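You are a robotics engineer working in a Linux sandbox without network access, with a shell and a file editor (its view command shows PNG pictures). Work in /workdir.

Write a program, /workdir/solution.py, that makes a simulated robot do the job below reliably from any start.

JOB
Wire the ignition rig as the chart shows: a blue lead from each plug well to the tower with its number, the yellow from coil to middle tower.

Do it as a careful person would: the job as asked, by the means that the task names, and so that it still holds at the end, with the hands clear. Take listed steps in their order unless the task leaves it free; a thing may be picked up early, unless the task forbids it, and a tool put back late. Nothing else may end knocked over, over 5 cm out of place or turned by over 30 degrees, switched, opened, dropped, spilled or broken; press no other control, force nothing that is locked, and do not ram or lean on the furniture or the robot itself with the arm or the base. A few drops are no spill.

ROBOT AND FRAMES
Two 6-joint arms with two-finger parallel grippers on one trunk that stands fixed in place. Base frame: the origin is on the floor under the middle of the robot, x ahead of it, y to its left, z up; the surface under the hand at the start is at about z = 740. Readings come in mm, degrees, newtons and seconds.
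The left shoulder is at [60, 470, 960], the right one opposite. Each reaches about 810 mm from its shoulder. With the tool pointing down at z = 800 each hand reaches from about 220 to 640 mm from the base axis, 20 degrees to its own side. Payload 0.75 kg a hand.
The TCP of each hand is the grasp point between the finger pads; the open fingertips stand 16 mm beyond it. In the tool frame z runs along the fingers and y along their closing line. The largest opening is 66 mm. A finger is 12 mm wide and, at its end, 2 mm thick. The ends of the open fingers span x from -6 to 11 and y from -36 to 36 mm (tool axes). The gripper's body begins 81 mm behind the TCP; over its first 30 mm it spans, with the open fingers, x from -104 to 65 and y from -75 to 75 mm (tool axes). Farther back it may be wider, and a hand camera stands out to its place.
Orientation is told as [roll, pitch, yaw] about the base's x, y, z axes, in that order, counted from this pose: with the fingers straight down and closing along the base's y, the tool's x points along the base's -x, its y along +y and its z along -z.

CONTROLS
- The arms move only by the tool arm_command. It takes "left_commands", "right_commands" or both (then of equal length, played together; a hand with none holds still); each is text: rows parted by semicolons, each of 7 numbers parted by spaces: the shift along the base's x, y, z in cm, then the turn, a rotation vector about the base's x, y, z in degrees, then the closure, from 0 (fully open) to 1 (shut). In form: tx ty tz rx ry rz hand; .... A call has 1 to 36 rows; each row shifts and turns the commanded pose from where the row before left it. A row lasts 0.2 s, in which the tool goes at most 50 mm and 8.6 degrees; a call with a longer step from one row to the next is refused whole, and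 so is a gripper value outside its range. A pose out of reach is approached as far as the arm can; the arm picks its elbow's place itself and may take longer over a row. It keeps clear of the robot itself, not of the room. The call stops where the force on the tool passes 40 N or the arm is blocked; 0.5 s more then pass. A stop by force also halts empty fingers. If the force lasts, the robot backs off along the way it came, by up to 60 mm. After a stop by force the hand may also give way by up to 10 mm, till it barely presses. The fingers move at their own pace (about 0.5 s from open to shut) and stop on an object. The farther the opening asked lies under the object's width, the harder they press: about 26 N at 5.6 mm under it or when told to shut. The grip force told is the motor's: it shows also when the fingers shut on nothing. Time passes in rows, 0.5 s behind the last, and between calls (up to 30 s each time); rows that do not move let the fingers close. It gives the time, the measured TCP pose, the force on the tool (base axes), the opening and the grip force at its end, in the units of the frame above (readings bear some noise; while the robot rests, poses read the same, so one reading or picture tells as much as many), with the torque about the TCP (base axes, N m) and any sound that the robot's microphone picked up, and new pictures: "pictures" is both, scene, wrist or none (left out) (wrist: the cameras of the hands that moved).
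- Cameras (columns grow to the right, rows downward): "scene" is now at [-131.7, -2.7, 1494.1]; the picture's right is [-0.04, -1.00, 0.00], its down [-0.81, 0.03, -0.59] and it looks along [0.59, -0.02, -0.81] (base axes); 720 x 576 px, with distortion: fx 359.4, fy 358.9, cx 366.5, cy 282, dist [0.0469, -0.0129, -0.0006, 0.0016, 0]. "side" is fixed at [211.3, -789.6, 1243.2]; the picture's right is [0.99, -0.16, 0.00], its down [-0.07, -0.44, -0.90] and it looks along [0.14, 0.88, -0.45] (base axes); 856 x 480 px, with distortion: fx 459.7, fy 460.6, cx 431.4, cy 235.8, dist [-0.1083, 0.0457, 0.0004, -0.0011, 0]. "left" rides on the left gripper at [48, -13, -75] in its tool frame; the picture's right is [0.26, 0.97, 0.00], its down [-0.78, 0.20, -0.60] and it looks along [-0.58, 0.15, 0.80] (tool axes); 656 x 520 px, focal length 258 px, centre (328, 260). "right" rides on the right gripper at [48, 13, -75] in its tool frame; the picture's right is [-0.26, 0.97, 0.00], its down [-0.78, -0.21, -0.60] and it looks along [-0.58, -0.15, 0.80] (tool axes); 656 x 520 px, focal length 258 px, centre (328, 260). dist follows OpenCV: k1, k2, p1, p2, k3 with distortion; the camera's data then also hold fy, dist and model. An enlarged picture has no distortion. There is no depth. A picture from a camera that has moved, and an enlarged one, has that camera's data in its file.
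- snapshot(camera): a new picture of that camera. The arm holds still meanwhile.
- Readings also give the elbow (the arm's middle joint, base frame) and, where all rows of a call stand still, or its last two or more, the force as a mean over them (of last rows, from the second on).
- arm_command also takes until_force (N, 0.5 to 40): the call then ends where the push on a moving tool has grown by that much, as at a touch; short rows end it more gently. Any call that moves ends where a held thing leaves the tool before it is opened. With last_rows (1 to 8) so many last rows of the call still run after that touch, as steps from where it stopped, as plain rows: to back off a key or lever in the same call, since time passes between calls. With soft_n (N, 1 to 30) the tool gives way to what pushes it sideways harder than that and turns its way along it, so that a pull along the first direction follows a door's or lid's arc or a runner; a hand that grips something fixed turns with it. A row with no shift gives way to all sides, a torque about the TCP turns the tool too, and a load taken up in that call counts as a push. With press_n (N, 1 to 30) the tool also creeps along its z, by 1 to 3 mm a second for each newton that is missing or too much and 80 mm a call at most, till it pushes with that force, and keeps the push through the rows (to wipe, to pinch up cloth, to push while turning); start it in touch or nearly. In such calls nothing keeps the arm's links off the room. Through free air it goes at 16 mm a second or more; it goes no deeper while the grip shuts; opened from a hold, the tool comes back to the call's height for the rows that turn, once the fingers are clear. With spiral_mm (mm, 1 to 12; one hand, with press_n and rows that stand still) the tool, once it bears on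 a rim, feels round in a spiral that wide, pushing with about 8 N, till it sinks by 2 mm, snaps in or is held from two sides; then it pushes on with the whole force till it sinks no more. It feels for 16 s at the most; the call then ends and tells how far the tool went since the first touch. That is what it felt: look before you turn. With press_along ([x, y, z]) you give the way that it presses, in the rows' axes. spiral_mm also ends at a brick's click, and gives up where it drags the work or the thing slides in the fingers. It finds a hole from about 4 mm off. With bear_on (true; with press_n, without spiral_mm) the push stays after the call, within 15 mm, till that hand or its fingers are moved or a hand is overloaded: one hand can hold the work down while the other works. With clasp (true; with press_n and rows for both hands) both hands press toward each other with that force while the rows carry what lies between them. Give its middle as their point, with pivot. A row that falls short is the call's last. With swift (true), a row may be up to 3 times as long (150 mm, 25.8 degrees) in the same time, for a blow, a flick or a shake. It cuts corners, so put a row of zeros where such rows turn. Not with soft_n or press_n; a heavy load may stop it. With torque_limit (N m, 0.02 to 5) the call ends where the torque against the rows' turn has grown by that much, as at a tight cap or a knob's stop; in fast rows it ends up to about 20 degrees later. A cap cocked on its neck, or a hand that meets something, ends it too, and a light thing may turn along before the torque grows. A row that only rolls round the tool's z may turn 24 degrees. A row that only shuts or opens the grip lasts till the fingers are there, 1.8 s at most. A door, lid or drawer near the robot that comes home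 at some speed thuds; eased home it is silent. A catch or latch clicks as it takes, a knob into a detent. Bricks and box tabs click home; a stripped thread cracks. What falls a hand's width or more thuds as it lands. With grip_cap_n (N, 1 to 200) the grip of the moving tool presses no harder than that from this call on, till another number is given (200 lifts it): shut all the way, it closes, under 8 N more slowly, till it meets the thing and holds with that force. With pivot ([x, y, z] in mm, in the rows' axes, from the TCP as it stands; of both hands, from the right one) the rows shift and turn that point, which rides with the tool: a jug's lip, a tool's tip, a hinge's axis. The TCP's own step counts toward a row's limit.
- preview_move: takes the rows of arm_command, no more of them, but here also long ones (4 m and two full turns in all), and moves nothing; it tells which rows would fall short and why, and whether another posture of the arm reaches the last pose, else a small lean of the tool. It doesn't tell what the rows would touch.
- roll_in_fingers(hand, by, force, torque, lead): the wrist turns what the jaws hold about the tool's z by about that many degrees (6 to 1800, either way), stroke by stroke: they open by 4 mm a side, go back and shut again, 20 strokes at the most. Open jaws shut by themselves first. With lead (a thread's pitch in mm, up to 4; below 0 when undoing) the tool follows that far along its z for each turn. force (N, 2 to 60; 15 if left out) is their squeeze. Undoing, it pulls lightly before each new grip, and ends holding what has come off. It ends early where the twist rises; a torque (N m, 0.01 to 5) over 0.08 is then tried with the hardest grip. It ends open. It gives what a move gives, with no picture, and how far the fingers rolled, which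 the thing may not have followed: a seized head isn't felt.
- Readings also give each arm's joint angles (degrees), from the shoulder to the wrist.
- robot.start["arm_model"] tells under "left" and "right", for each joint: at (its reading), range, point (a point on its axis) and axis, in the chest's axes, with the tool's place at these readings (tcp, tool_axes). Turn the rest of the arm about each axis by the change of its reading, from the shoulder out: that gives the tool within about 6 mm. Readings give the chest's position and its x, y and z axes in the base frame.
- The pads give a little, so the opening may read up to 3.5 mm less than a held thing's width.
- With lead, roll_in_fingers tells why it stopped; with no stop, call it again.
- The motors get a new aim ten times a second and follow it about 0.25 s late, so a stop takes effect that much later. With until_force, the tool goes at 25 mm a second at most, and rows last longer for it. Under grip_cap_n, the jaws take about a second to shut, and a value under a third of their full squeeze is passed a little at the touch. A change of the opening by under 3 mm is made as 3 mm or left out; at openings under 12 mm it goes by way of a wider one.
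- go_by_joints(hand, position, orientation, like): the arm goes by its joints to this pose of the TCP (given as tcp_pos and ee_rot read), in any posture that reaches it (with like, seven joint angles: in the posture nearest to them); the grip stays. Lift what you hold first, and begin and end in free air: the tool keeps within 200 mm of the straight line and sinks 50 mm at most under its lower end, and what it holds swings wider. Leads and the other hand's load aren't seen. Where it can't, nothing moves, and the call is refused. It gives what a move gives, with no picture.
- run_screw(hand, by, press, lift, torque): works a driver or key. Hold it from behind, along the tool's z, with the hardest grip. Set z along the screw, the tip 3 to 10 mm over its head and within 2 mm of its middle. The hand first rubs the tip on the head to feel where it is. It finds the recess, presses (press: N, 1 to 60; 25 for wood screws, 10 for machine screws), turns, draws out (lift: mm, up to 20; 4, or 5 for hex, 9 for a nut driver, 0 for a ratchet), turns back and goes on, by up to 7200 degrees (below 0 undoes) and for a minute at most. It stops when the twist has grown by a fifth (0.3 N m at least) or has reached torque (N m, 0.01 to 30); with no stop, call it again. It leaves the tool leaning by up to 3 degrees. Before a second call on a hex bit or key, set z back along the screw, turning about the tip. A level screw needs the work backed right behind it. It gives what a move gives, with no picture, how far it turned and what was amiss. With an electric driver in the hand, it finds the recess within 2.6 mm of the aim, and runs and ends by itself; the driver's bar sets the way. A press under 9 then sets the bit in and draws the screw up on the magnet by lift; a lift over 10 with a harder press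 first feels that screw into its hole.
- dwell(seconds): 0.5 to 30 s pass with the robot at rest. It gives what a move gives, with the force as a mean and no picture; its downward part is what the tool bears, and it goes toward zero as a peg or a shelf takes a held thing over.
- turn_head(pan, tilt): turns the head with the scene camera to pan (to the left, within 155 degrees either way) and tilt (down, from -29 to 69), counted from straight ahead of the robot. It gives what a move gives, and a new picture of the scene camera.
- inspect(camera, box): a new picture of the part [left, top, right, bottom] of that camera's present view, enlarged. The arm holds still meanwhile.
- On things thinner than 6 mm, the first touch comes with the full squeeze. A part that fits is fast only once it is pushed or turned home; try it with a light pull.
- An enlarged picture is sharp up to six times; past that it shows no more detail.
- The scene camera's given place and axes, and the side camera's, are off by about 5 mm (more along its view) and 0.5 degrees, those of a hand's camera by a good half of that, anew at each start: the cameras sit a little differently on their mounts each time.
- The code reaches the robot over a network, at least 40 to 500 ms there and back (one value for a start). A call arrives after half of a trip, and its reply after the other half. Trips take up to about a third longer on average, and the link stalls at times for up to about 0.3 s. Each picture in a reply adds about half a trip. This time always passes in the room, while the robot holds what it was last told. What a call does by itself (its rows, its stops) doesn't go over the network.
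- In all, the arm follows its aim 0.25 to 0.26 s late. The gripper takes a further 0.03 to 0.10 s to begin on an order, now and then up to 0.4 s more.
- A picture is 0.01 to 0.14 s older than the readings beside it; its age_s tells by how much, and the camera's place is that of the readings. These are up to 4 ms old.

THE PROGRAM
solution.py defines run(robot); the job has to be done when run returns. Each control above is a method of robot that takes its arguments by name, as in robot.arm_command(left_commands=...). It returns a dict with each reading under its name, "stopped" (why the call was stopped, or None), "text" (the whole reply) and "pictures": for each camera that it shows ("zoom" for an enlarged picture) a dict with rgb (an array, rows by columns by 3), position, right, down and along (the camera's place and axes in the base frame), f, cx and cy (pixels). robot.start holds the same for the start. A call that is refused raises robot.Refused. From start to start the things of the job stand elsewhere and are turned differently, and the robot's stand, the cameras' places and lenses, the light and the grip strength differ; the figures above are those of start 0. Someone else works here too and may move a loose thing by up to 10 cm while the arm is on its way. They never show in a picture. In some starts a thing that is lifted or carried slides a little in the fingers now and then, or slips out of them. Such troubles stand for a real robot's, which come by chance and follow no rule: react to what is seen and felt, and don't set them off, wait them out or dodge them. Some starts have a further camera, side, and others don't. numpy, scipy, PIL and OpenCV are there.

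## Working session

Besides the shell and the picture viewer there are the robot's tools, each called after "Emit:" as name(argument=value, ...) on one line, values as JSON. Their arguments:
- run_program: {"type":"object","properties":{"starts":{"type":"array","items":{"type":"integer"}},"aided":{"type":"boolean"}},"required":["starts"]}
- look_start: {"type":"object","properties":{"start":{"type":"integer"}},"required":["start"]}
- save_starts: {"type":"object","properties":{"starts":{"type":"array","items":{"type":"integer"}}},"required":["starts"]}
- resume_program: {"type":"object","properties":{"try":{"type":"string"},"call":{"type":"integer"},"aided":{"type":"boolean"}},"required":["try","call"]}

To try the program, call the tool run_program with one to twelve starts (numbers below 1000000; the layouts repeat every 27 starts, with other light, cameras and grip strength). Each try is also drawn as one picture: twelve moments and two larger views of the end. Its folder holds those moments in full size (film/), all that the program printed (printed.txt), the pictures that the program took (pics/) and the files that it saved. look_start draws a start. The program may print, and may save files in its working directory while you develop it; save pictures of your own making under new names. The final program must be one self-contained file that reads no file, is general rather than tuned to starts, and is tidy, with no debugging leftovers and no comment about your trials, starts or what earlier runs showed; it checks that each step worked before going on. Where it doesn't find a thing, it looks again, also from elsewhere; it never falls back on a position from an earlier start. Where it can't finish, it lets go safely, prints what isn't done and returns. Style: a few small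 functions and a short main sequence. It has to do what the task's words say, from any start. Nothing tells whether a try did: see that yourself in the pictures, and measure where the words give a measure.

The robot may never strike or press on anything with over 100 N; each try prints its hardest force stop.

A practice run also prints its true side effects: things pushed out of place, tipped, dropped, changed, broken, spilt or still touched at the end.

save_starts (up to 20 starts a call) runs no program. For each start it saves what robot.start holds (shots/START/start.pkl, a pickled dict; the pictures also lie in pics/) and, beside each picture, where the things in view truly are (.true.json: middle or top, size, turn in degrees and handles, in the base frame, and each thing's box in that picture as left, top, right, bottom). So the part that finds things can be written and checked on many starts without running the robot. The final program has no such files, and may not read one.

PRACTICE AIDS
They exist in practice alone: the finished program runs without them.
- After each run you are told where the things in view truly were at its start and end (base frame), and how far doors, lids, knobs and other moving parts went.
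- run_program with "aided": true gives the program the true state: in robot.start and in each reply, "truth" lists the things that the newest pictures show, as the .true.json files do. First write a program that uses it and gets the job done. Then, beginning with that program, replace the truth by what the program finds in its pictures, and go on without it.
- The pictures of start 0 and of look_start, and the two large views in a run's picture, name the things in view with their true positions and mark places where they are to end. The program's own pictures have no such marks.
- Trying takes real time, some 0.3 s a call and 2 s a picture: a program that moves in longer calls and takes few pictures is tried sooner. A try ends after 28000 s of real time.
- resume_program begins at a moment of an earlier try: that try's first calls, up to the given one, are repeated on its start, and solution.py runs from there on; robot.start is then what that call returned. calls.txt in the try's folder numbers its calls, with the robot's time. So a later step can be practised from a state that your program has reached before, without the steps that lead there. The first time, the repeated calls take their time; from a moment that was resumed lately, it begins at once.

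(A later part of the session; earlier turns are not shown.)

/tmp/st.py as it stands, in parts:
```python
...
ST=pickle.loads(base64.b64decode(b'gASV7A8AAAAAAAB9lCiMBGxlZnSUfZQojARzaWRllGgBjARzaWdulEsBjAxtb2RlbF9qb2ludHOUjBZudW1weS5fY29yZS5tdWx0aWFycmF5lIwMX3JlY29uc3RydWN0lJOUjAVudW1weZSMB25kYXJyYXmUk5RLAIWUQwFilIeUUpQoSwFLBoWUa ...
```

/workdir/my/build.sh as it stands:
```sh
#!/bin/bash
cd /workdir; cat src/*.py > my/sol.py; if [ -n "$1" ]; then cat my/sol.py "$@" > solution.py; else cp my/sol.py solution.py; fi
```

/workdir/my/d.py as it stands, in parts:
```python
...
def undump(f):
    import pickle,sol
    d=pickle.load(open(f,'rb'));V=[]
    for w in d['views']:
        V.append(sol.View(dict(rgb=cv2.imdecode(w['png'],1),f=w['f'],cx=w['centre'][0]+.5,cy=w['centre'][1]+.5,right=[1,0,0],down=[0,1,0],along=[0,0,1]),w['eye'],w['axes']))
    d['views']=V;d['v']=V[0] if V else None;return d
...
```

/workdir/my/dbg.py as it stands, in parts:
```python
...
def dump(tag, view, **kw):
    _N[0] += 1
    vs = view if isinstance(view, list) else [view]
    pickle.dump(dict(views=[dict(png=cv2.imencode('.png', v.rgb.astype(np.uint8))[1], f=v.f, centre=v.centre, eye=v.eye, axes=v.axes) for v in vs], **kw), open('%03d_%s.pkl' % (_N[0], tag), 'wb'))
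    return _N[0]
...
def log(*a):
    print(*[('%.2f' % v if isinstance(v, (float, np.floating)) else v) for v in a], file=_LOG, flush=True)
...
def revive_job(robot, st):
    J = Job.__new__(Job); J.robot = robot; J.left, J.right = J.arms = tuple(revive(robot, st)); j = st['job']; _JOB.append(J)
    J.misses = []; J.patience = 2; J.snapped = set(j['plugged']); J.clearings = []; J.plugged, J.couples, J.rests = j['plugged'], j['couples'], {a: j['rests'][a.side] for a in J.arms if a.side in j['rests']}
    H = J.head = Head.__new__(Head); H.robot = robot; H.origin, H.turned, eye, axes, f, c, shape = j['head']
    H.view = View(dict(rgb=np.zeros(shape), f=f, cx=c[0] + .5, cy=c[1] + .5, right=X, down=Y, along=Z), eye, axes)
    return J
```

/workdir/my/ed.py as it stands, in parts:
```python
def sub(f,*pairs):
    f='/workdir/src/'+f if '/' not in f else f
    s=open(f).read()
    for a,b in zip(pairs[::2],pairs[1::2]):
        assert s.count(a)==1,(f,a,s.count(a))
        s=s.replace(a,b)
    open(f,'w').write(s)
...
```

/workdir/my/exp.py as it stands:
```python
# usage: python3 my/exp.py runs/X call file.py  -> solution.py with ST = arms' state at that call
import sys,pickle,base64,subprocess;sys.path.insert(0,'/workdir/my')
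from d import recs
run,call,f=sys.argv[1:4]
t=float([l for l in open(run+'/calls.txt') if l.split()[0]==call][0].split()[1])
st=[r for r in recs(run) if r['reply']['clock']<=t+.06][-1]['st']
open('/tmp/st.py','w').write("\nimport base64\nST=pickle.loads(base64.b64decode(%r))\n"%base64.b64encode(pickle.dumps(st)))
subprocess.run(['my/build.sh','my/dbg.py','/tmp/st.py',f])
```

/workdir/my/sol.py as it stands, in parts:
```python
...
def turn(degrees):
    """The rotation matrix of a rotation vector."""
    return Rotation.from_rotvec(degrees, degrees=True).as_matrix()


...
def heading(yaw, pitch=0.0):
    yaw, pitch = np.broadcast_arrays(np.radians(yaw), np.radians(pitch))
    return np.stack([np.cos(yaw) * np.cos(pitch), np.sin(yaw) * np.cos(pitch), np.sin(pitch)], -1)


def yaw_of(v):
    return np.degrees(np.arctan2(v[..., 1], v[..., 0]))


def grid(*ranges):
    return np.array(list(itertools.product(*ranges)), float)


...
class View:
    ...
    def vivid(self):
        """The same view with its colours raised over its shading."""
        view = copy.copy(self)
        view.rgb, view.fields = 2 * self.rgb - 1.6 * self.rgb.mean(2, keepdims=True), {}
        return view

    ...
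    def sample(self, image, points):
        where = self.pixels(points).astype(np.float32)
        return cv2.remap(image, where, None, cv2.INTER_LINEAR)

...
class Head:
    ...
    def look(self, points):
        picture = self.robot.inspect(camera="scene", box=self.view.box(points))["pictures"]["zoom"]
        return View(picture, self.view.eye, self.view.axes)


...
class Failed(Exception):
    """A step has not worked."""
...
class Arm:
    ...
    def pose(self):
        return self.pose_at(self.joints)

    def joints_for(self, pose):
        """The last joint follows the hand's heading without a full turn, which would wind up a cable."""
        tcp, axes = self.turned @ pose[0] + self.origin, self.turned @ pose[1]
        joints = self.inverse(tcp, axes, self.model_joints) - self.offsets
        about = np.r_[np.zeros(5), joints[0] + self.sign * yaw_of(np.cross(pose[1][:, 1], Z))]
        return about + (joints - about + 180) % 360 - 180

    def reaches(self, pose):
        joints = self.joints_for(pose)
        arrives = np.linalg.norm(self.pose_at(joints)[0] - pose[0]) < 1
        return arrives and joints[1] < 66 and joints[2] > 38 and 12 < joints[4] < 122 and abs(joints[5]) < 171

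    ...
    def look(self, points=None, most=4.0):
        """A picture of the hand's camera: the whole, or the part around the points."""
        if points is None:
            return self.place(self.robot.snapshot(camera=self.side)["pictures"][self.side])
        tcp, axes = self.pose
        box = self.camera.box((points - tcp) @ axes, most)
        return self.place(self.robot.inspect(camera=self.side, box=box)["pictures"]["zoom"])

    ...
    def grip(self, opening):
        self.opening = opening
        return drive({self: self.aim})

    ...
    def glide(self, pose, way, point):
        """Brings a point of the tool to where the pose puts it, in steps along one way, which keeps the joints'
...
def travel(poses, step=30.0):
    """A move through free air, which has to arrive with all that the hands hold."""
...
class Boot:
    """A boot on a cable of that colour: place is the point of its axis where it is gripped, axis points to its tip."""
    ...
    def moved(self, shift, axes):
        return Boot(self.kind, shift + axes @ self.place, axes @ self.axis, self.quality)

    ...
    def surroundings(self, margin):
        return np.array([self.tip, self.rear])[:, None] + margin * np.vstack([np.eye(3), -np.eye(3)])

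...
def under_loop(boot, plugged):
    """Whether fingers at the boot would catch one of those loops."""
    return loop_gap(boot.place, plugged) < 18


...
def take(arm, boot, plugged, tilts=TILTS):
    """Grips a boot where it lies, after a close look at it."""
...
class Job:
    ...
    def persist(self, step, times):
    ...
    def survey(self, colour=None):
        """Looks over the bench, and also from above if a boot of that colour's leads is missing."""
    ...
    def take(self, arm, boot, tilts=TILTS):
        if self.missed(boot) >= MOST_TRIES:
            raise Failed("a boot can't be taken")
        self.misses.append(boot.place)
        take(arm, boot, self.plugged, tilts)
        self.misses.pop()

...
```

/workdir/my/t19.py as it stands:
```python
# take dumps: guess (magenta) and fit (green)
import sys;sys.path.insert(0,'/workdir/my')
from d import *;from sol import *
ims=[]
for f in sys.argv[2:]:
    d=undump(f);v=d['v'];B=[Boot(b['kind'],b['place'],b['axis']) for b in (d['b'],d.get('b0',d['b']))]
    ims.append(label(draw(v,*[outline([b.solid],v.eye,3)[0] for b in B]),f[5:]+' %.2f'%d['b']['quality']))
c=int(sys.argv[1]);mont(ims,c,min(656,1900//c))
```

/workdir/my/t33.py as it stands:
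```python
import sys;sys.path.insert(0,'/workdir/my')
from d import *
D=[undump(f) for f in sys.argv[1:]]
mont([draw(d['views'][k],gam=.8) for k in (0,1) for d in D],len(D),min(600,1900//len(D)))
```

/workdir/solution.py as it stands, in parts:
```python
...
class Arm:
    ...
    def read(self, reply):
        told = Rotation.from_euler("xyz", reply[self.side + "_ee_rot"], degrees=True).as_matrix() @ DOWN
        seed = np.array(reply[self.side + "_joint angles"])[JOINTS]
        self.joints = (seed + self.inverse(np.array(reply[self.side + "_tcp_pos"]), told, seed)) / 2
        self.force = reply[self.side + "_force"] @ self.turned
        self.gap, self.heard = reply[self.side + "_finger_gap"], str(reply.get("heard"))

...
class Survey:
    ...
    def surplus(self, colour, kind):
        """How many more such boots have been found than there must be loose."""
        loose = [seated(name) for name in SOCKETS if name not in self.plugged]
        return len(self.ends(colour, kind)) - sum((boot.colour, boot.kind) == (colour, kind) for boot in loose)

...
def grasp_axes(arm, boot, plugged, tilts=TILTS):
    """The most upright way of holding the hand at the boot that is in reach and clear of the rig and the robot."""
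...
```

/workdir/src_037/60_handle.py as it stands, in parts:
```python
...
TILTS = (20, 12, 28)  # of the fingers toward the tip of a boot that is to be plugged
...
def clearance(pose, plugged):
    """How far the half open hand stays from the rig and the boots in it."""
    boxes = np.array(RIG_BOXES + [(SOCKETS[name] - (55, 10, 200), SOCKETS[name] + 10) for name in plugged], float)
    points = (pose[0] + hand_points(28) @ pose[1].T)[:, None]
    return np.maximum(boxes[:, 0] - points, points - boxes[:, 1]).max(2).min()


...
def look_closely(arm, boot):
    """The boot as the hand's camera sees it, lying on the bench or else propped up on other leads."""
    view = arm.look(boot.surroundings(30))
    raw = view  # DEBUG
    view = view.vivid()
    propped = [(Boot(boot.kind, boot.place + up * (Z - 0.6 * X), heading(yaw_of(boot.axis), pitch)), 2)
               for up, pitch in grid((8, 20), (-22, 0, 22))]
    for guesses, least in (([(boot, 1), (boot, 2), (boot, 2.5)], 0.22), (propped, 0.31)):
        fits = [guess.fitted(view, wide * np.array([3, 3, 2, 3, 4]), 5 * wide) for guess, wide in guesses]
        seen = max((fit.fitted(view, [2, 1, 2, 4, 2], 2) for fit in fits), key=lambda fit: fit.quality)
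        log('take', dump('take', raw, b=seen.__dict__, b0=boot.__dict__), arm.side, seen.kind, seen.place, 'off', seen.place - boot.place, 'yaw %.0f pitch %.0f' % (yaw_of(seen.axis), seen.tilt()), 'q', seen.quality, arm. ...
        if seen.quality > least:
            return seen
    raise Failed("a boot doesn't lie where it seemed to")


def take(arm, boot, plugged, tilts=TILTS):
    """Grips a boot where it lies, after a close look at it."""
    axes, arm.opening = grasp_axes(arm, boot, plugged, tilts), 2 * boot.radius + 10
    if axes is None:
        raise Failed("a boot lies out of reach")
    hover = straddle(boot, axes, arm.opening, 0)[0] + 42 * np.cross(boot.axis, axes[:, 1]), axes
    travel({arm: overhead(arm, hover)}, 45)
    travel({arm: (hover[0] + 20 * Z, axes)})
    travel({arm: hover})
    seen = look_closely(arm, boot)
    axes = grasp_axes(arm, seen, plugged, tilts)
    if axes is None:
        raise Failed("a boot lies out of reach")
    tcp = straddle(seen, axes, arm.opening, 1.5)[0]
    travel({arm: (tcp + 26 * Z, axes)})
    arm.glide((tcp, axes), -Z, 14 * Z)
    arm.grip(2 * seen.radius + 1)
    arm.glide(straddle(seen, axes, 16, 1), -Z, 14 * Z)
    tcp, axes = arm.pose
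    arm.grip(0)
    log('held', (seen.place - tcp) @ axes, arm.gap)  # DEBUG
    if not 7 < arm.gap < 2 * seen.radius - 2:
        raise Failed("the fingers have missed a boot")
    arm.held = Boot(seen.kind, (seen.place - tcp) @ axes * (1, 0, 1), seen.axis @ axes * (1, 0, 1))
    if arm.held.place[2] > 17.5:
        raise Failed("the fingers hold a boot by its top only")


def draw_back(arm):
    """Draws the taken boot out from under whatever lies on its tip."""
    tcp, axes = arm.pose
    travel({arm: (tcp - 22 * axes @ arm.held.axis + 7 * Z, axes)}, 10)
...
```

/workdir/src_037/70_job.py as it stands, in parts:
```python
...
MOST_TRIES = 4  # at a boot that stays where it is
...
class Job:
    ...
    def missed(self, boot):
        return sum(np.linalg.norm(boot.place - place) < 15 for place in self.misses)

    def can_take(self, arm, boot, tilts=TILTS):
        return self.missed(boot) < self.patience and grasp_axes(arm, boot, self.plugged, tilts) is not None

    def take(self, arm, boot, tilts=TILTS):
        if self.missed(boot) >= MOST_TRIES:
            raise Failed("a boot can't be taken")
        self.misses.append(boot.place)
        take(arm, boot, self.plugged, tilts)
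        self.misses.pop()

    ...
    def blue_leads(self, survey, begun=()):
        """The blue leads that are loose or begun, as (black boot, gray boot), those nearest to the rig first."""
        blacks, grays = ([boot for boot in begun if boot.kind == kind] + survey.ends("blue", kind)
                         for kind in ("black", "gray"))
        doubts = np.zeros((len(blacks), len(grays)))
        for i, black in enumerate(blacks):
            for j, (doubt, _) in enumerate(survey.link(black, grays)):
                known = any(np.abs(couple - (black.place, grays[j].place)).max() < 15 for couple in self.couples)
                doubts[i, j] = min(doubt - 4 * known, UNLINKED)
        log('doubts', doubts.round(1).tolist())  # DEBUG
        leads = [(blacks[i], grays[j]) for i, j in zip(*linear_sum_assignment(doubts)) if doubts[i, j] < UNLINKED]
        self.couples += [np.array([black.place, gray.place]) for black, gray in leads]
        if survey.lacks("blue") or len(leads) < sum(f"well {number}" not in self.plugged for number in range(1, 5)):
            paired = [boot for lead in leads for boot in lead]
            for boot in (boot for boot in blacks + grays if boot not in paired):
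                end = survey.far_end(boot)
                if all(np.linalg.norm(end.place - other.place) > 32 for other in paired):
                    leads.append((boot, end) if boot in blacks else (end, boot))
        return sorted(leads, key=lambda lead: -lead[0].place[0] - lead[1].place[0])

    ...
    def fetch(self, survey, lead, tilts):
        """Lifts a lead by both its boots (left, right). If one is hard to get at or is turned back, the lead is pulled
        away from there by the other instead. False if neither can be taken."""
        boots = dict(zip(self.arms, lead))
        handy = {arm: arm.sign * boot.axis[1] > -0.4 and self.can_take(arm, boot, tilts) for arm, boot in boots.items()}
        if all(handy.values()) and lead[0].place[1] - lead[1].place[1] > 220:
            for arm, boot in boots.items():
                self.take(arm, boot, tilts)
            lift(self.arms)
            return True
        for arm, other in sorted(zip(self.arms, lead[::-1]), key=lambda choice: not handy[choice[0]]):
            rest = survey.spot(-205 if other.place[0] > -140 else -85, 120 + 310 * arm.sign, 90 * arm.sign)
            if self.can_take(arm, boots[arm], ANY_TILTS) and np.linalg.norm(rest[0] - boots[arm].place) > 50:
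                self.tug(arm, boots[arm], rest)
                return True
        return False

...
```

Emit:
resume_program(try="037_start163", call=58)

```text
start 163: the program crashed; ended at 102 s after 1 calls; force stops 1, the hardest at 45 N; side effects: ign lead4 a is still touched; ign lead2 is still touched; picture: runs/040_start163/film.png
truly, at the start (base frame, mm): ignition lead middle [283.0, -52.0, 745.0]; plug boot middle [273.0, 203.0, 749.0], turned -174.0 degrees; tower boot middle [293.0, -301.0, 748.0], turned 2.0 degrees; ignition lead middle [349.0, 64.0, 745.0]; plug boot middle [369.0, 317.0, 749.0], turned -11.0 degrees; tower boot middle [364.0, -184.0, 748.0], turned 13.0 degrees; ignition lead middle [415.0, -103.0, 749.0]; plug boot middle [526.0, 122.0, 759.0], turned -82.0 degrees; tower boot middle [372.0, -345.0, 748.0], turned 180.0 degrees; ignition lead middle [510.0, -91.0, 745.0]; plug boot middle [508.0, 164.0, 749.0], turned 4.0 degrees; tower boot middle [479.0, -337.0, 748.0], turned 168.0 degrees; coil lead middle [594.0, -108.0, 768.0]; tower boot middle [466.0, -3.0, 749.0], turned -137.0 degrees; tower boot middle [727.0, -185.0, 830.0], turned 67.0 degrees; flange nut middle [435.0, 330.0, 746.0], turned -90.0 degrees
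truly, at the end (base frame, mm): ignition lead middle [283.0, -52.0, 745.0]; plug boot middle [273.0, 203.0, 749.0], turned -174.0 degrees; tower boot middle [293.0, -301.0, 748.0], turned 2.0 degrees; ignition lead middle [349.0, 64.0, 745.0]; plug boot middle [369.0, 317.0, 749.0], turned -11.0 degrees; tower boot middle [364.0, -184.0, 748.0], turned 13.0 degrees; ignition lead middle [432.0, -103.0, 768.0]; plug boot middle [530.0, 125.0, 755.0], turned 151.0 degrees; tower boot middle [384.0, -343.0, 749.0], turned -7.0 degrees; ignition lead middle [508.0, -90.0, 745.0]; plug boot middle [509.0, 165.0, 750.0], turned -179.0 degrees; tower boot middle [480.0, -337.0, 749.0], turned -12.0 degrees; coil lead middle [600.0, -111.0, 799.0]; tower boot middle [480.0, -6.0, 789.0], turned -133.0 degrees; tower boot middle [729.0, -195.0, 832.0], turned 64.0 degrees; wiring chart middle [795.0, -105.0, 873.0], turned -93.0 degrees
[-102.3  187.     0.7] [-0.8  0.5 -0.3] -13.40969362361104 [[ 0.8 -0.6  0.2]
 [-0.4 -0.7 -0.6]
 [ 0.5  0.3 -0.8]]
[(np.True_, 62, -50), (np.True_, 57, -37), (np.True_, 51, -23), (np.True_, 44, -9), (np.False_, 30, 6), (np.True_, 17, 20)] [array([ 48.2,  54.6,  97. , 170.5,  46.7,  16.7]), array([ 47.7,  52. ,  95.4, 166.4,  35.4,  22.9]), array([ 47.2,  50.4,  92.4, 157.7,  24.1,  33.8]), array([ 46.6,  49.9,  88.1, 134.6,  14.2,  58.9]), array([ 45.9,  50.5,  82.3,  79.2,  11.6, 116.5]), array([ 45.3,  52.3,  75.1,  41.8,  19.7, 156.1])]
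Traceback (most recent call last):
  File "solution.py", line 1534, in run
    travel({arm: next((pose for pose in poses if arm.reaches(pose) and clearance(pose, set()) > 3), poses[-1])}, 15)
    ~~~~~~^^^^^^^^^^^^^^^^^^^^^^^^^^^^^^^^^^^^^^^^^^^^^^^^^^^^^^^^^^^^^^^^^^^^^^^^^^^^^^^^^^^^^^^^^^^^^^^^^^^^^^^^^^
  File "solution.py", line 478, in travel
    raise Failed("a hand was stopped on its way")
<run_path>.Failed: a hand was stopped on its way
```

```bash
cd /workdir; python3 my/t33.py runs/040_start163/*_p.pkl
```

```text
Traceback (most recent call last):
  File "/workdir/my/t33.py", line 3, in <module>
    D=[undump(f) for f in sys.argv[1:]]
       ~~~~~~^^^
  File "/workdir/my/d.py", line 18, in undump
    d=pickle.load(open(f,'rb'));V=[]
                  ~~~~^^^^^^^^
FileNotFoundError: [Errno 2] No such file or directory: 'runs/040_start163/*_p.pkl'
```

View /workdir/my/a.png

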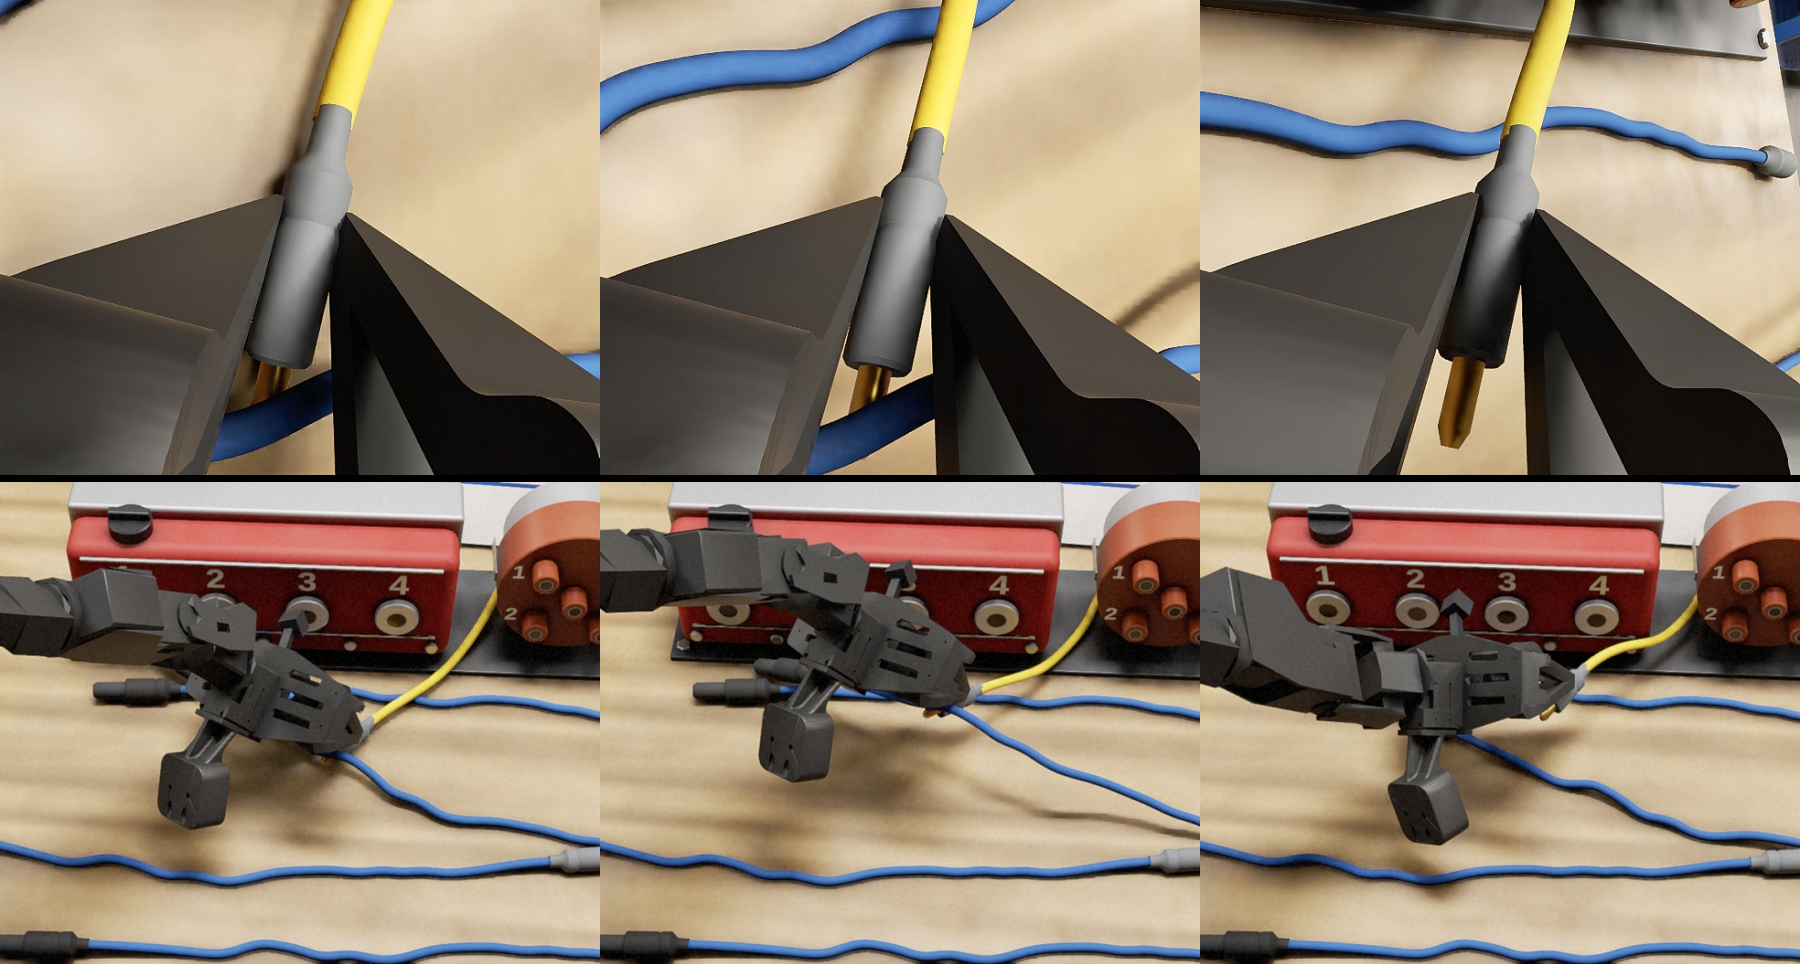

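```bash
cd /workdir; cat > my/e33.py <<'E'
def laden(arm):
    boot = arm.held.moved(*arm.pose)
    view = arm.look(boot.surroundings(14))
    r, _, b = view.sample(view.rgb, np.linspace(boot.place, boot.tip, 20)[None])[0].T
    print((b / (r + 8)).round(1))
    return view

def run(robot):
    J = revive_job(robot, ST); arm = A = J.left
    tcp, axes = A.pose
    seen = Boot('gray', (-74, 169.6, 11.8), heading(141, -21))
    A.held = Boot(seen.kind, (seen.place - tcp) @ axes * (1, 0, 1), seen.axis @ axes * (1, 0, 1))
    def pic():
        dump('p', [laden(A), J.head.look(grid((-200, 20), (0, 400), (0, 100)))])
    yaw = yaw_of(axes @ arm.held.axis)
    for back, aside in ((4, 10), (9, -10), (14, 10), (19, -10), (24, 0)):
        travel({arm: (tcp + turn(yaw * Z) @ (-back, aside, 2), axes)})
        print(arm.pose[0] - tcp, arm.force)
        pic()
E
python3 my/exp.py runs/037_start163 58 my/e33.py
```

```text
(no output)
```

Emit:
resume_program(try="037_start163", call=58)

```text
start 163: the program ran to its end; ended at 107 s after 15 calls; force stops 0; side effects: ign lead4 a is still touched; picture: runs/041_start163/film.png
truly, at the start (base frame, mm): ignition lead middle [283.0, -52.0, 745.0]; plug boot middle [273.0, 203.0, 749.0], turned -174.0 degrees; tower boot middle [293.0, -301.0, 748.0], turned 2.0 degrees; ignition lead middle [349.0, 64.0, 745.0]; plug boot middle [369.0, 317.0, 749.0], turned -11.0 degrees; tower boot middle [364.0, -184.0, 748.0], turned 13.0 degrees; ignition lead middle [415.0, -103.0, 749.0]; plug boot middle [526.0, 122.0, 759.0], turned -82.0 degrees; tower boot middle [372.0, -345.0, 748.0], turned 180.0 degrees; ignition lead middle [510.0, -91.0, 745.0]; plug boot middle [508.0, 164.0, 749.0], turned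 4.0 degrees; tower boot middle [479.0, -337.0, 748.0], turned 168.0 degrees; coil lead middle [594.0, -108.0, 768.0]; tower boot middle [466.0, -3.0, 749.0], turned -137.0 degrees; tower boot middle [727.0, -185.0, 830.0], turned 67.0 degrees; flange nut middle [435.0, 330.0, 746.0], turned -90.0 degrees
truly, at the end (base frame, mm): ignition lead middle [283.0, -52.0, 745.0]; plug boot middle [273.0, 203.0, 749.0], turned -174.0 degrees; tower boot middle [293.0, -301.0, 748.0], turned 2.0 degrees; ignition lead middle [349.0, 64.0, 745.0]; plug boot middle [369.0, 317.0, 749.0], turned -11.0 degrees; tower boot middle [364.0, -184.0, 748.0], turned 13.0 degrees; ignition lead middle [455.0, -49.0, 747.0]; plug boot middle [535.0, 191.0, 750.0], turned -169.0 degrees; tower boot middle [391.0, -289.0, 749.0], turned -52.0 degrees; ignition lead middle [509.0, -90.0, 744.0]; plug boot middle [504.0, 164.0, 750.0], turned 6.0 degrees; tower boot middle [480.0, -337.0, 749.0], turned -11.0 degrees; coil lead middle [613.0, -119.0, 769.0]; tower boot middle [485.0, -17.0, 750.0], turned -130.0 degrees; tower boot middle [735.0, -200.0, 840.0], turned 64.0 degrees; wiring chart middle [795.0, -105.0, 873.0], turned -93.0 degrees
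[-1.4 -9.6  0.2] [-4.1  4.7  1.8]
[0.9 0.9 0.9 0.9 0.9 0.9 0.9 0.9 0.9 0.9 0.9 0.9 0.8 0.1 0.  0.1 0.1 1.5 2.8 2.9]
[8.4 1.5 0.1] [ 0.8 -2.6 -1.6]
[0.9 0.9 0.9 0.9 0.9 0.9 0.9 0.9 0.9 0.9 0.9 0.9 0.9 0.1 2.1 2.9 2.9 3.  3.2 0.1]
[ 11.7 -11.6   2.3] [-5.3  4.   2.2]
[0.9 0.9 0.9 0.9 0.9 0.9 0.9 0.9 0.9 0.9 0.9 0.9 0.9 0.1 0.4 3.  2.9 3.  3.2 1.6]
[18.6 -5.   2. ] [-3.8  1.9  1.1]
[0.9 0.9 0.9 0.9 0.9 0.9 0.9 0.9 0.9 0.9 0.9 0.9 0.9 0.1 2.5 2.9 2.9 3.1 3.  0.1]
[ 20.4 -10.7   1.3] [-5.2  5.   2.7]
[0.9 0.9 0.9 0.9 0.9 0.9 0.9 0.9 0.9 0.9 0.9 0.9 0.9 1.7 3.1 2.9 3.3 0.1 0.1 0. ]
```

```bash
cd /workdir; python3 my/t33.py runs/041_start163/*_p.pkl
```

```text
(no output)
```

View /workdir/my/a.png

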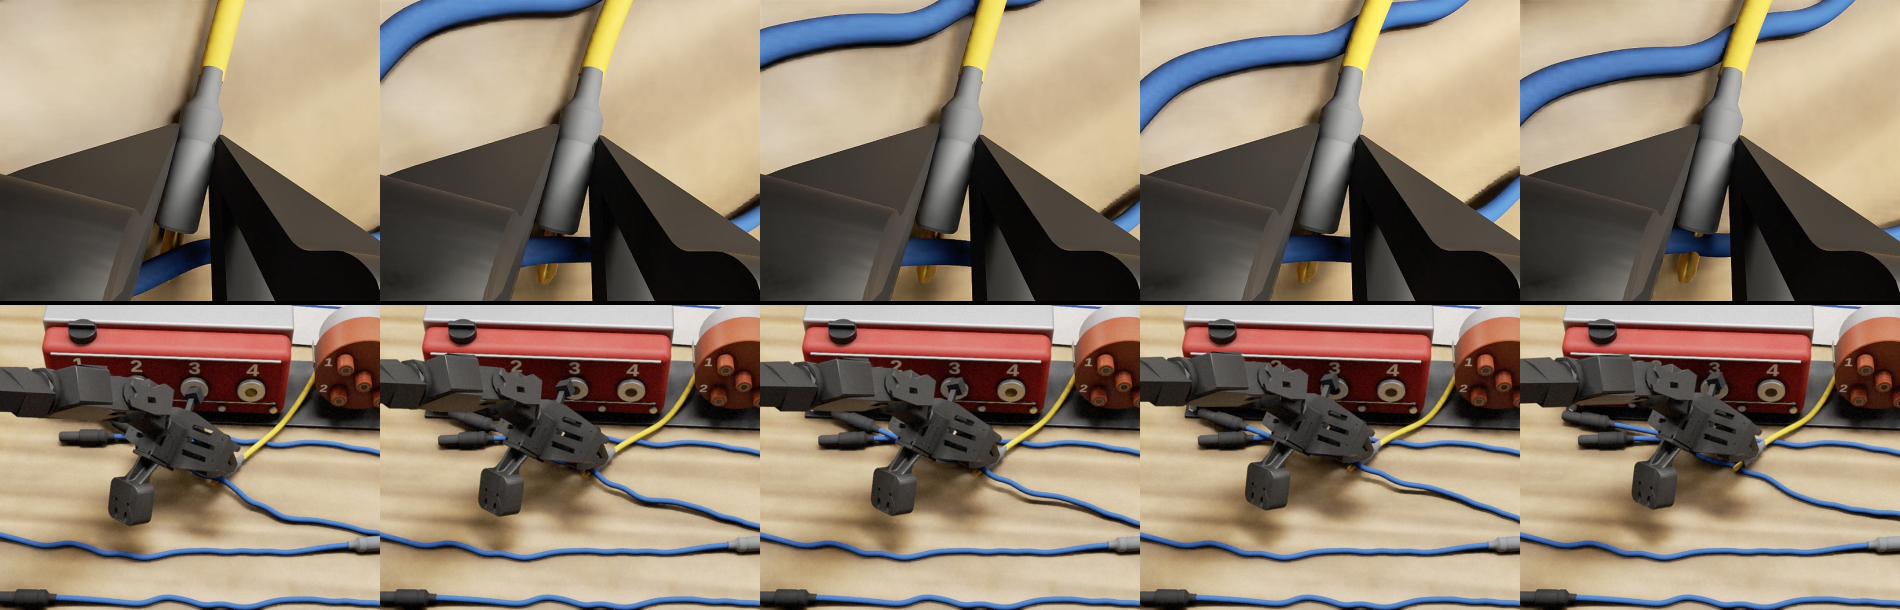

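```bash
cd /workdir; my/build.sh my/dbg.py; cat > my/t34.py <<'E'
import sys,glob;sys.path.insert(0,'/workdir/my')
from d import *;from sol import *
from multiprocessing import Pool
def f(fn):
    d=undump(fn);v=d['v'];b=d['b'];B=Boot(b['kind'],b['place'],b['axis'])
    if b['quality']<0.22: return None
    r,g,bl=v.sample(v.rgb,np.linspace(B.place,B.tip+2*B.axis,24)[None])[0].T
    return fn,B.kind,B.place,bl/(r+8)
F=sorted(glob.glob('runs/02[2-9]*/*take.pkl')+glob.glob('runs/03*/*take.pkl'))
with Pool(4) as p: R=[r for r in p.map(f,F) if r]
print(len(R))
for fn,k,pl,q in R:
    if q.max()>1.25: print(fn[5:],k,pl,''.join('#' if x>1.5 else '+' if x>1.25 else '.' for x in q))
E
python3 my/t34.py
```

```text
895
022_start1/012_take.pkl gray [-73.7 164.9  11.2] ...................#####
027_start28/012_take.pkl gray [-74.7 168.1  11.3] .....................###
027_start55/012_take.pkl gray [-74.2 167.5  10.3] ...................+####
027_start82/012_take.pkl gray [-74.7 166.3  12. ] ...................#####
027_start82/037_take.pkl gray [-181.7   -6.9    8.3] ...+#########...........
033_start126/045_take.pkl black [-139.9  309.4   17. ] .......#######..........
033_start136/013_take.pkl gray [-74.4 166.8  11.4] ....................####
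037_start163/013_take.pkl gray [-74.  169.6  11.8] ......................+#
```

```bash
cd /workdir; for r in 022_start1 027_start28 027_start55 027_start82 033_start136; do grep '^survey' runs/$r/log.txt | sed -n 2p; done; grep -n ' 8[5-9]\.\| 9[0-6]\.' runs/037_start163/calls.txt; grep -n -B5 '^take 13' runs/037_start163/log.txt | sed 's/  */ /g' | cut -c1-200
```

```text
survey 13 2 yg(-31,183)-42 yg(-225,442)104 bg(-178,-5)-81 bg(-56,-154)-90 bg(-249,-123)-87 bg(-181,99)-84 bb(-270,366)91 bb(-177,482)80 bb(-60,336)90
survey 13 2 yg(-227,427)105 yg(-125,113)-69 bg(-168,68)-73 bb(-270,367)91 bg(-58,-154)-85 bg(-193,43)-81 bg(-249,-122)-87 bb(-35,333)80
survey 13 2 bb(-35,340)67 yg(-131,139)-43 bg(-68,-133)-72 bb(-176,481)79 yg(-217,438)83 bg(-178,-4)-82 bg(-148,-95)-86 bb(-156,394)88 bg(-250,-121)-87 bb(-269,367)91
survey 13 2 yg(-127,120)-64 bb(-177,481)79 yg(-218,432)94 bg(-59,-158)-92 bg(-171,-148)-95 bb(-270,366)91 bg(-177,-4)-76 bg(-250,-122)-87 bb(-159,340)91 bb(-33,330)86
survey 14 2 yg(-117,134)-49 bb(-178,481)79 bb(-36,338)70 yg(-220,434)90 bg(-67,-142)-76 bb(-272,365)91 bg(-179,-5)-81 bb(-162,398)89 bg(-154,-92)-88 bg(-250,-122)-87
47:47 87.3 s arm_command
48:48 88.8 s arm_command
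49:49 89.7 s arm_command
50:50 89.9 s inspect
51:51 91.8 s arm_command
52:52 92.9 s arm_command
53:53 93.8 s arm_command
54:54 94.7 s arm_command
55:55 95.7 s arm_command
56:56 96.6 s arm_command
68-lane [-228. -95. 0.]
69-tug left (array([-219., 434., 0.]), 90)
70- . 87.3 l [-112. 232. 164.] lag [ 0.2 -0.2 0.3 0.8 -2.6 -0.4] F [-3.9 4. -0.1] gap 26.90 
71- . 88.8 l [-73.6 185.9 65.2] lag [-0. 0.2 -1.1 -0. 0.1 -0.2] F [-3.6 4.7 1. ] gap 26.90 
72- . 89.7 l [-68.4 181.3 57.9] lag [-0.3 0.8 -0.2 0.1 0.1 -0.1] F [-4.8 4.5 1.6] gap 26.90 
73:take 13 left gray [-74. 169.6 11.8] off [-1.9 2. 3.5] yaw 141 pitch -21 q 0.28 [0.13, -0.46, -0.88]
```

```bash
cd /workdir; cat > /tmp/e.py <<'E'
import sys;sys.path.insert(0,'/workdir/my')
from ed import *
f='src/60_handle.py'
sub(f,'''    view = arm.look(boot.surroundings(30))
    raw = view  # DEBUG
    view = view.vivid()
''','''    plain = arm.look(boot.surroundings(30))
    view = plain.vivid()
''',"dump('take', raw,","dump('take', plain,",
'''    """The boot as the hand's camera sees it, lying on the bench or else propped up on other leads."""''',
'''    """The boot as the hand's camera sees it, on the bench or propped up, and whether a blue cable lies on it."""''',
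'''            return seen
    raise Failed("a boot doesn't''','''            r, _, b = cv2.split(plain.sample(plain.rgb, np.linspace(seen.place, seen.tip + 5 * seen.axis)[None]))
            return seen, (b > 1.5 * r + 12).any()
    raise Failed("a boot doesn't''',
'''def take(arm, boot, plugged, tilts=TILTS):
    """Grips a boot where it lies, after a close look at it."""
''','''def reach_around(arm, boot, plugged, tilts):
    """Sets the fingers on both sides of a lying boot, after a close look at it. Gives what that look has shown."""
''',
'''    seen = look_closely(arm, boot)
''','''    seen, laden = look_closely(arm, boot)
''',
'''    arm.glide((tcp, axes), -Z, 14 * Z)
    arm.grip(2 * seen.radius + 1)
''','''    arm.glide((tcp, axes), -Z, 14 * Z)
    return seen, laden, axes


def take(arm, boot, plugged, tilts=TILTS):
    """Grips a boot where it lies. A cable on its tip, which would ride along, is first pushed off with the fingers."""
    seen, laden, axes = reach_around(arm, boot, plugged, tilts)
    way = heading(yaw_of(seen.axis))
    beyond = arm.pose[0] + (seen.reach + 5) * way + 2 * Z, axes
    log('laden', laden, arm.reaches(beyond), arm.joints_for(beyond))  # DEBUG
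    if laden and not under_loop(seen, plugged) and arm.reaches(beyond) and clearance(beyond, plugged) > 3:
        arm.glide(beyond, way, 14 * Z)
        travel({arm: (beyond[0] - 15 * way + 40 * Z, axes)}, 15)
        seen, _, axes = reach_around(arm, boot, plugged, tilts)
    arm.grip(2 * seen.radius + 1)
''')
E
cat my/ed.py; python3 /tmp/e.py; cat > my/e33.py <<'E'
def run(robot):
    J = revive_job(robot, ST)
    J.persist(J.ready_yellow, 1)
    J.survey('yellow')
E
python3 my/exp.py runs/037_start163 46 my/e33.py; sed -n 38,47p runs/037_start163/calls.txt
```

```text
def sub(f,*pairs):
    f='/workdir/src/'+f if '/' not in f else f
    s=open(f).read()
    for a,b in zip(pairs[::2],pairs[1::2]):
        assert s.count(a)==1,(f,a,s.count(a))
        s=s.replace(a,b)
    open(f,'w').write(s)
def cut(f,a,b,new):
    f='/workdir/src/'+f
    s=open(f).read();i=s.index(a);j=s.index(b,i) if b else len(s)
    open(f,'w').write(s[:i]+new+s[j:])
38 65.2 s inspect
39 68.0 s inspect
40 71.7 s arm_command
41 71.9 s snapshot
42 75.5 s arm_command
43 77.4 s arm_command
44 77.6 s snapshot
45 81.0 s arm_command
46 82.1 s inspect
47 87.3 s arm_command
```

Emit:
resume_program(try="037_start163", call=46)

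```text
start 163: the program ran to its end; ended at 158 s after 50 calls; force stops 0; side effects: none; picture: runs/042_start163/film.png
truly, at the start (base frame, mm): ignition lead middle [283.0, -52.0, 745.0]; plug boot middle [273.0, 203.0, 749.0], turned -174.0 degrees; tower boot middle [293.0, -301.0, 748.0], turned 2.0 degrees; ignition lead middle [349.0, 64.0, 745.0]; plug boot middle [369.0, 317.0, 749.0], turned -11.0 degrees; tower boot middle [364.0, -184.0, 748.0], turned 13.0 degrees; ignition lead middle [415.0, -103.0, 749.0]; plug boot middle [526.0, 122.0, 759.0], turned -82.0 degrees; tower boot middle [372.0, -345.0, 748.0], turned 180.0 degrees; ignition lead middle [510.0, -91.0, 745.0]; plug boot middle [508.0, 164.0, 749.0], turned 4.0 degrees; tower boot middle [479.0, -337.0, 748.0], turned 168.0 degrees; coil lead middle [594.0, -108.0, 768.0]; tower boot middle [466.0, -3.0, 749.0], turned -137.0 degrees; tower boot middle [727.0, -185.0, 830.0], turned 67.0 degrees; flange nut middle [435.0, 330.0, 746.0], turned -90.0 degrees
truly, at the end (base frame, mm): ignition lead middle [283.0, -52.0, 745.0]; plug boot middle [273.0, 203.0, 749.0], turned -174.0 degrees; tower boot middle [293.0, -301.0, 748.0], turned 2.0 degrees; ignition lead middle [349.0, 64.0, 745.0]; plug boot middle [369.0, 317.0, 749.0], turned -10.0 degrees; tower boot middle [364.0, -184.0, 748.0], turned 7.0 degrees; ignition lead middle [413.0, -102.0, 746.0]; plug boot middle [523.0, 122.0, 762.0], turned 35.0 degrees; tower boot middle [371.0, -345.0, 749.0], turned 178.0 degrees; ignition lead middle [499.0, -90.0, 745.0]; plug boot middle [510.0, 165.0, 750.0], turned -178.0 degrees; tower boot middle [481.0, -339.0, 749.0], turned -5.0 degrees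; coil lead middle [352.0, 95.0, 749.0]; tower boot middle [324.0, 259.0, 748.0], turned -179.0 degrees; tower boot middle [425.0, -55.0, 754.0], turned 22.0 degrees; large tappet middle [310.0, 435.0, 754.0], turned -90.0 degrees
```

```bash
cd /workdir; sed 's/  */ /g' runs/042_start163/log.txt | cut -c1-220;  python3 my/t19.py 2 runs/042_start163/*take.pkl
```

```text
 . 89.4 r [-159.1 -111.4 261.7] lag [ 0.3 0.4 -1.1 0.3 0.9 0.3] F [-4.1 -2.9 -1.2] gap 66.00 
 . 92.9 r [-219.6 -245.2 270.2] lag [-0.4 0. 1.1 -0.7 -1.5 -0.2] F [4.8 1.6 1.4] gap 66.00 
 . 94.8 l [-162. 341.4 262.4] lag [-0.1 0.9 -1.6 0.6 0.8 -0.3] F [-3.5 3.3 -2.8] gap 66.00 
 . 98.9 l [-208.5 590.5 278.9] lag [-0.1 -0.8 1.9 -0.8 -1.6 0.4] F [ 3.5 -0.3 2.2] gap 66.00 
survey 1 4 bb(-176,482)79 yg(-72,167)134 bg(-169,-167)-89 bg(-61,-158)-99 bg(-248,-123)-87 bb(-269,366)94 bg(-177,-5)-81 bb(-34,328)91 bb(-12,289)53
doubts [[18.0, 18.0, 18.0, 1.9], [18.0, 18.0, 2.3, 18.0], [7.6, 3.2, 15.2, 18.0], [1.4, 8.8, 14.1, 18.0]]
crossing 2 [-33.4 260.3 7. ] 28 188
covers 1.00 True
lane [-228. -95. 0.]
tug left (array([-221., 430., 0.]), 90)
 . 105.5 l [-110.3 233.2 164.2] lag [ 0.3 -0.1 0.1 1.2 -2.2 -0.4] F [-3.3 3.5 0. ] gap 26.90 
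 . 107.0 l [-70.5 184. 66.8] lag [ 0.1 -0.3 0. -0.1 -0.5 -0.4] F [-4. 5.1 1.5] gap 26.90 
 . 107.9 l [-71.3 184.5 44.2] lag [ 0. -0.4 0.6 0.2 -0.2 -0.3] F [ 0.6 -1. 0.9] gap 26.90 
take 3 left gray [-74.1 169.2 11. ] off [-1.9 1.8 2.7] yaw 141 pitch -19 q 0.28 [0.11, -0.44, -0.89]
 . 110.1 l [-80.3 179.3 43.6] lag [ 0.1 -1.7 0.8 0.2 -0.4 0.3] F [ 5.5 -4. -2.3] gap 26.90 
 . 111.2 l [-79.9 179.2 37.6] lag [ 0. 1.1 0.2 -0.2 0.1 0.6] F [ 0.6 -0. 1.2] gap 26.90 
 . 112.1 l [-80.3 179.4 30.2] lag [-0.2 1.2 -0.8 -0.2 0.7 0.1] F [-5. 3.7 1.9] gap 26.90 
 . 113.0 l [-79.1 179.3 25.8] lag [-0.1 1.1 -0.6 0. 0.2 0. ] F [-4.5 3.7 3. ] gap 26.90 
 . 114.0 l [-78.1 178.7 24. ] lag [ 0.1 1.1 -0.4 -0.1 0.4 0.2] F [-1.7 2.5 2.3] gap 26.90 
 . 114.9 l [-79.8 179.3 21.5] lag [ 0. 1.1 -0.1 -0.6 0.7 0.8] F [ 1.2 -1.2 1.3] gap 26.90 
laden True True [ 45.8 44.7 89.7 52.3 17. 144.5]
 . 115.9 l [-94.6 192.6 21.1] lag [ 0.2 -1.4 0.5 -0.1 0.2 0.3] F [ 4. -3.6 -4. ] gap 26.90 
 . 116.8 l [-103. 200.2 21.9] lag [ 0.3 -1.4 0.5 0.8 -0.2 -0.4] F [ 3. -1.4 -4.4] gap 26.90 
 . 117.7 l [-107. 201.8 24.2] lag [ 0.3 -1.3 0.5 0.6 -0.2 -0.3] F [ 4.2 -3.2 -3.4] gap 26.90 
 . 118.7 l [-109. 203.1 24. ] lag [ 0.2 -1.3 0.5 0.8 -0.2 -0.5] F [ 4.7 -3.6 -3.3] gap 26.90 
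 . 119.6 l [-110.3 204.3 23.1] lag [ 0.2 -1.4 0.6 0.7 -0.1 -0.6] F [ 3.9 -3.5 -3.1] gap 26.90 
 . 121.1 l [-99.7 194.5 62.6] lag [-0.2 -1.1 -0.6 -1.2 0.5 1.2] F [-0.3 0.5 -2.6] gap 26.90 
 . 122.5 l [-105.2 224. 177.6] lag [ 0. -1.6 1. -0.6 -0.6 0.2] F [-0.3 0.5 -2.7] gap 26.90 
 . 124.2 l [-74.2 185.5 78.8] lag [-0.2 2.2 -2.6 0. 0.9 0.3] F [-4.4 4.2 1.5] gap 26.90 
 . 125.2 l [-69.4 183.2 57.8] lag [-0.2 1. -0.4 0.3 -0.3 -0.4] F [-5.5 3.8 1. ] gap 26.90 
take 4 left gray [-78.4 166.4 10.6] off [-6.2 -1.1 2.2] yaw 135 pitch -1 q 0.31 [0.12, -0.45, -0.88]
 . 127.1 l [-80.4 175.2 45.9] lag [ 0.3 -1.5 0.8 0.1 -0.3 -0. ] F [ 4.6 -5.5 -1.6] gap 26.90 
 . 128.2 l [-81.4 175.1 34.9] lag [ 0.3 0.8 0.7 0.1 -0.1 0.2] F [-0.8 -0.7 1.7] gap 26.90 
 . 129.1 l [-81.5 174.6 28.2] lag [ 0.4 0.6 0.4 0.1 -0.5 0.2] F [-3.9 4.5 1.9] gap 26.90 
 . 130.0 l [-82. 175. 25.7] lag [ 0.4 0.8 0.8 -0. -0.1 0.4] F [ 1.4 -0.2 2.2] gap 26.90 
 . 131.0 l [-82.5 173.5 22. ] lag [ 0.4 0.7 0.2 -0.2 -0.1 0.4] F [-1.4 2.3 1.3] gap 26.90 
 . 131.9 l [-82.4 174.1 21.3] lag [ 0.4 0.7 0.2 0. -0.1 0.2] F [-4.7 4.1 1.8] gap 18.00 
 . 132.8 l [-82.7 173.5 19.3] lag [ 0.3 0.6 0.3 0.4 -0.2 -0.2] F [-4.6 5.3 1.5] gap 18.00 
 . 133.9 l [-82.6 173. 19.8] lag [ 0.3 0.6 0.4 0.1 -0.2 -0.1] F [-2.6 3.9 1.9] gap 10.30 
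held [ 3.5 -0.3 11.6] 10.30
 . 135.2 l [-68.4 158.8 25.2] lag [ 0. 1.1 -1. -0.4 0.5 0.5] F [-5.1 5. 0. ] gap 10.30 
 . 136.9 l [-60. 149.2 62.7] lag [-0. -2.5 1.2 0.3 -0.8 -0.2] F [ 0. -0.5 -3. ] gap 10.30 
 . 138.7 l [-105.9 203.7 137.5] lag [-0.1 -0.8 1.4 0.2 -0.9 -0.3] F [ 5. -5.5 -1.5] gap 10.30 
 . 142.2 l [-219.8 434.9 145. ] lag [ 0.7 0.5 1.5 -1. -3.4 0.4] F [ 3.9 -2.2 -2.5] gap 10.30 
 . 144.1 l [-223.7 439.4 54.8] lag [ 0.4 3. -0.8 -0.1 -0.6 0.6] F [ 0.6 -0.8 2.1] gap 10.30 
 . 145.2 l [-220.3 438.3 29.3] lag [ 0. 1. -0.2 0.9 0.1 -0.7] F [-1.7 2.3 2. ] gap 10.30 
 . 146.1 l [-219.6 437. 21.9] lag [-0.3 1. -0.1 0.8 -0.1 -1. ] F [-4.6 5.3 7.3] gap 10.30 
 . 148.1 l [-219. 436.7 22.1] lag [-0.3 1. -0.1 0.3 0.1 -0.9] F [ 1.8 -0.7 -0.5] gap 27.40 
 . 149.7 l [-218.5 449.5 64.5] lag [ 0.2 -1. 0.1 -1.3 0.3 1.9] F [ 2.2 -2.5 -3.8] gap 27.40 
 . 151.4 l [-217.7 449.4 175.8] lag [-0.1 -1. -0.2 0.1 0. -0.3] F [ 0.7 0. -2.8] gap 27.40 
 . 154.7 l [-207.9 590.8 270.4] lag [ 0.2 -2.3 1. -1.2 -1.2 0.8] F [ 0.5 0.3 -2.7] gap 27.40 
survey 5 2 yg(-115,123)-57 bb(-176,482)79 yg(-218,429)90 bg(-59,-160)-93 bg(-248,-123)-87 bg(-170,-167)-91 bb(-269,367)90 bg(-177,-5)-82 bb(-33,329)89 bb(-14,290)52
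```

```bash
cd /workdir; cat > /tmp/e.py <<'E'
import sys;sys.path.insert(0,'/workdir/my')
from ed import *
sub('70_job.py','''                if all(np.linalg.norm(end.place - other.place) > 32 for other in paired):
                    leads.append''','''                if any(np.linalg.norm(end.place - other.place) < 32 for other in paired):
                    end.quality = -1  # the boot there is another lead's
                if end.quality == 0 or survey.surplus("blue", boot.kind) <= 0:
                    leads.append''',
'''        return self.missed(boot) < self.patience and grasp_axes(arm, boot, self.plugged, tilts) is not None
''','''        worth_trying = boot.quality >= 0 and self.missed(boot) < self.patience
        return worth_trying and grasp_axes(arm, boot, self.plugged, tilts) is not None
''',
'''        if self.missed(boot) >= MOST_TRIES:''','''        if boot.quality < 0 or self.missed(boot) >= MOST_TRIES:''',
'''            for arm, boot in boots.items():
                self.take(arm, boot, tilts)
''','''            for arm in sorted(boots, key=lambda arm: boots[arm].quality > 0):
                self.take(arm, boots[arm], tilts)
''')
E
python3 /tmp/e.py; my/build.sh my/dbg.py; python3 -c "import ast;ast.parse(open('solution.py').read())"
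```

```text
(no output)
```

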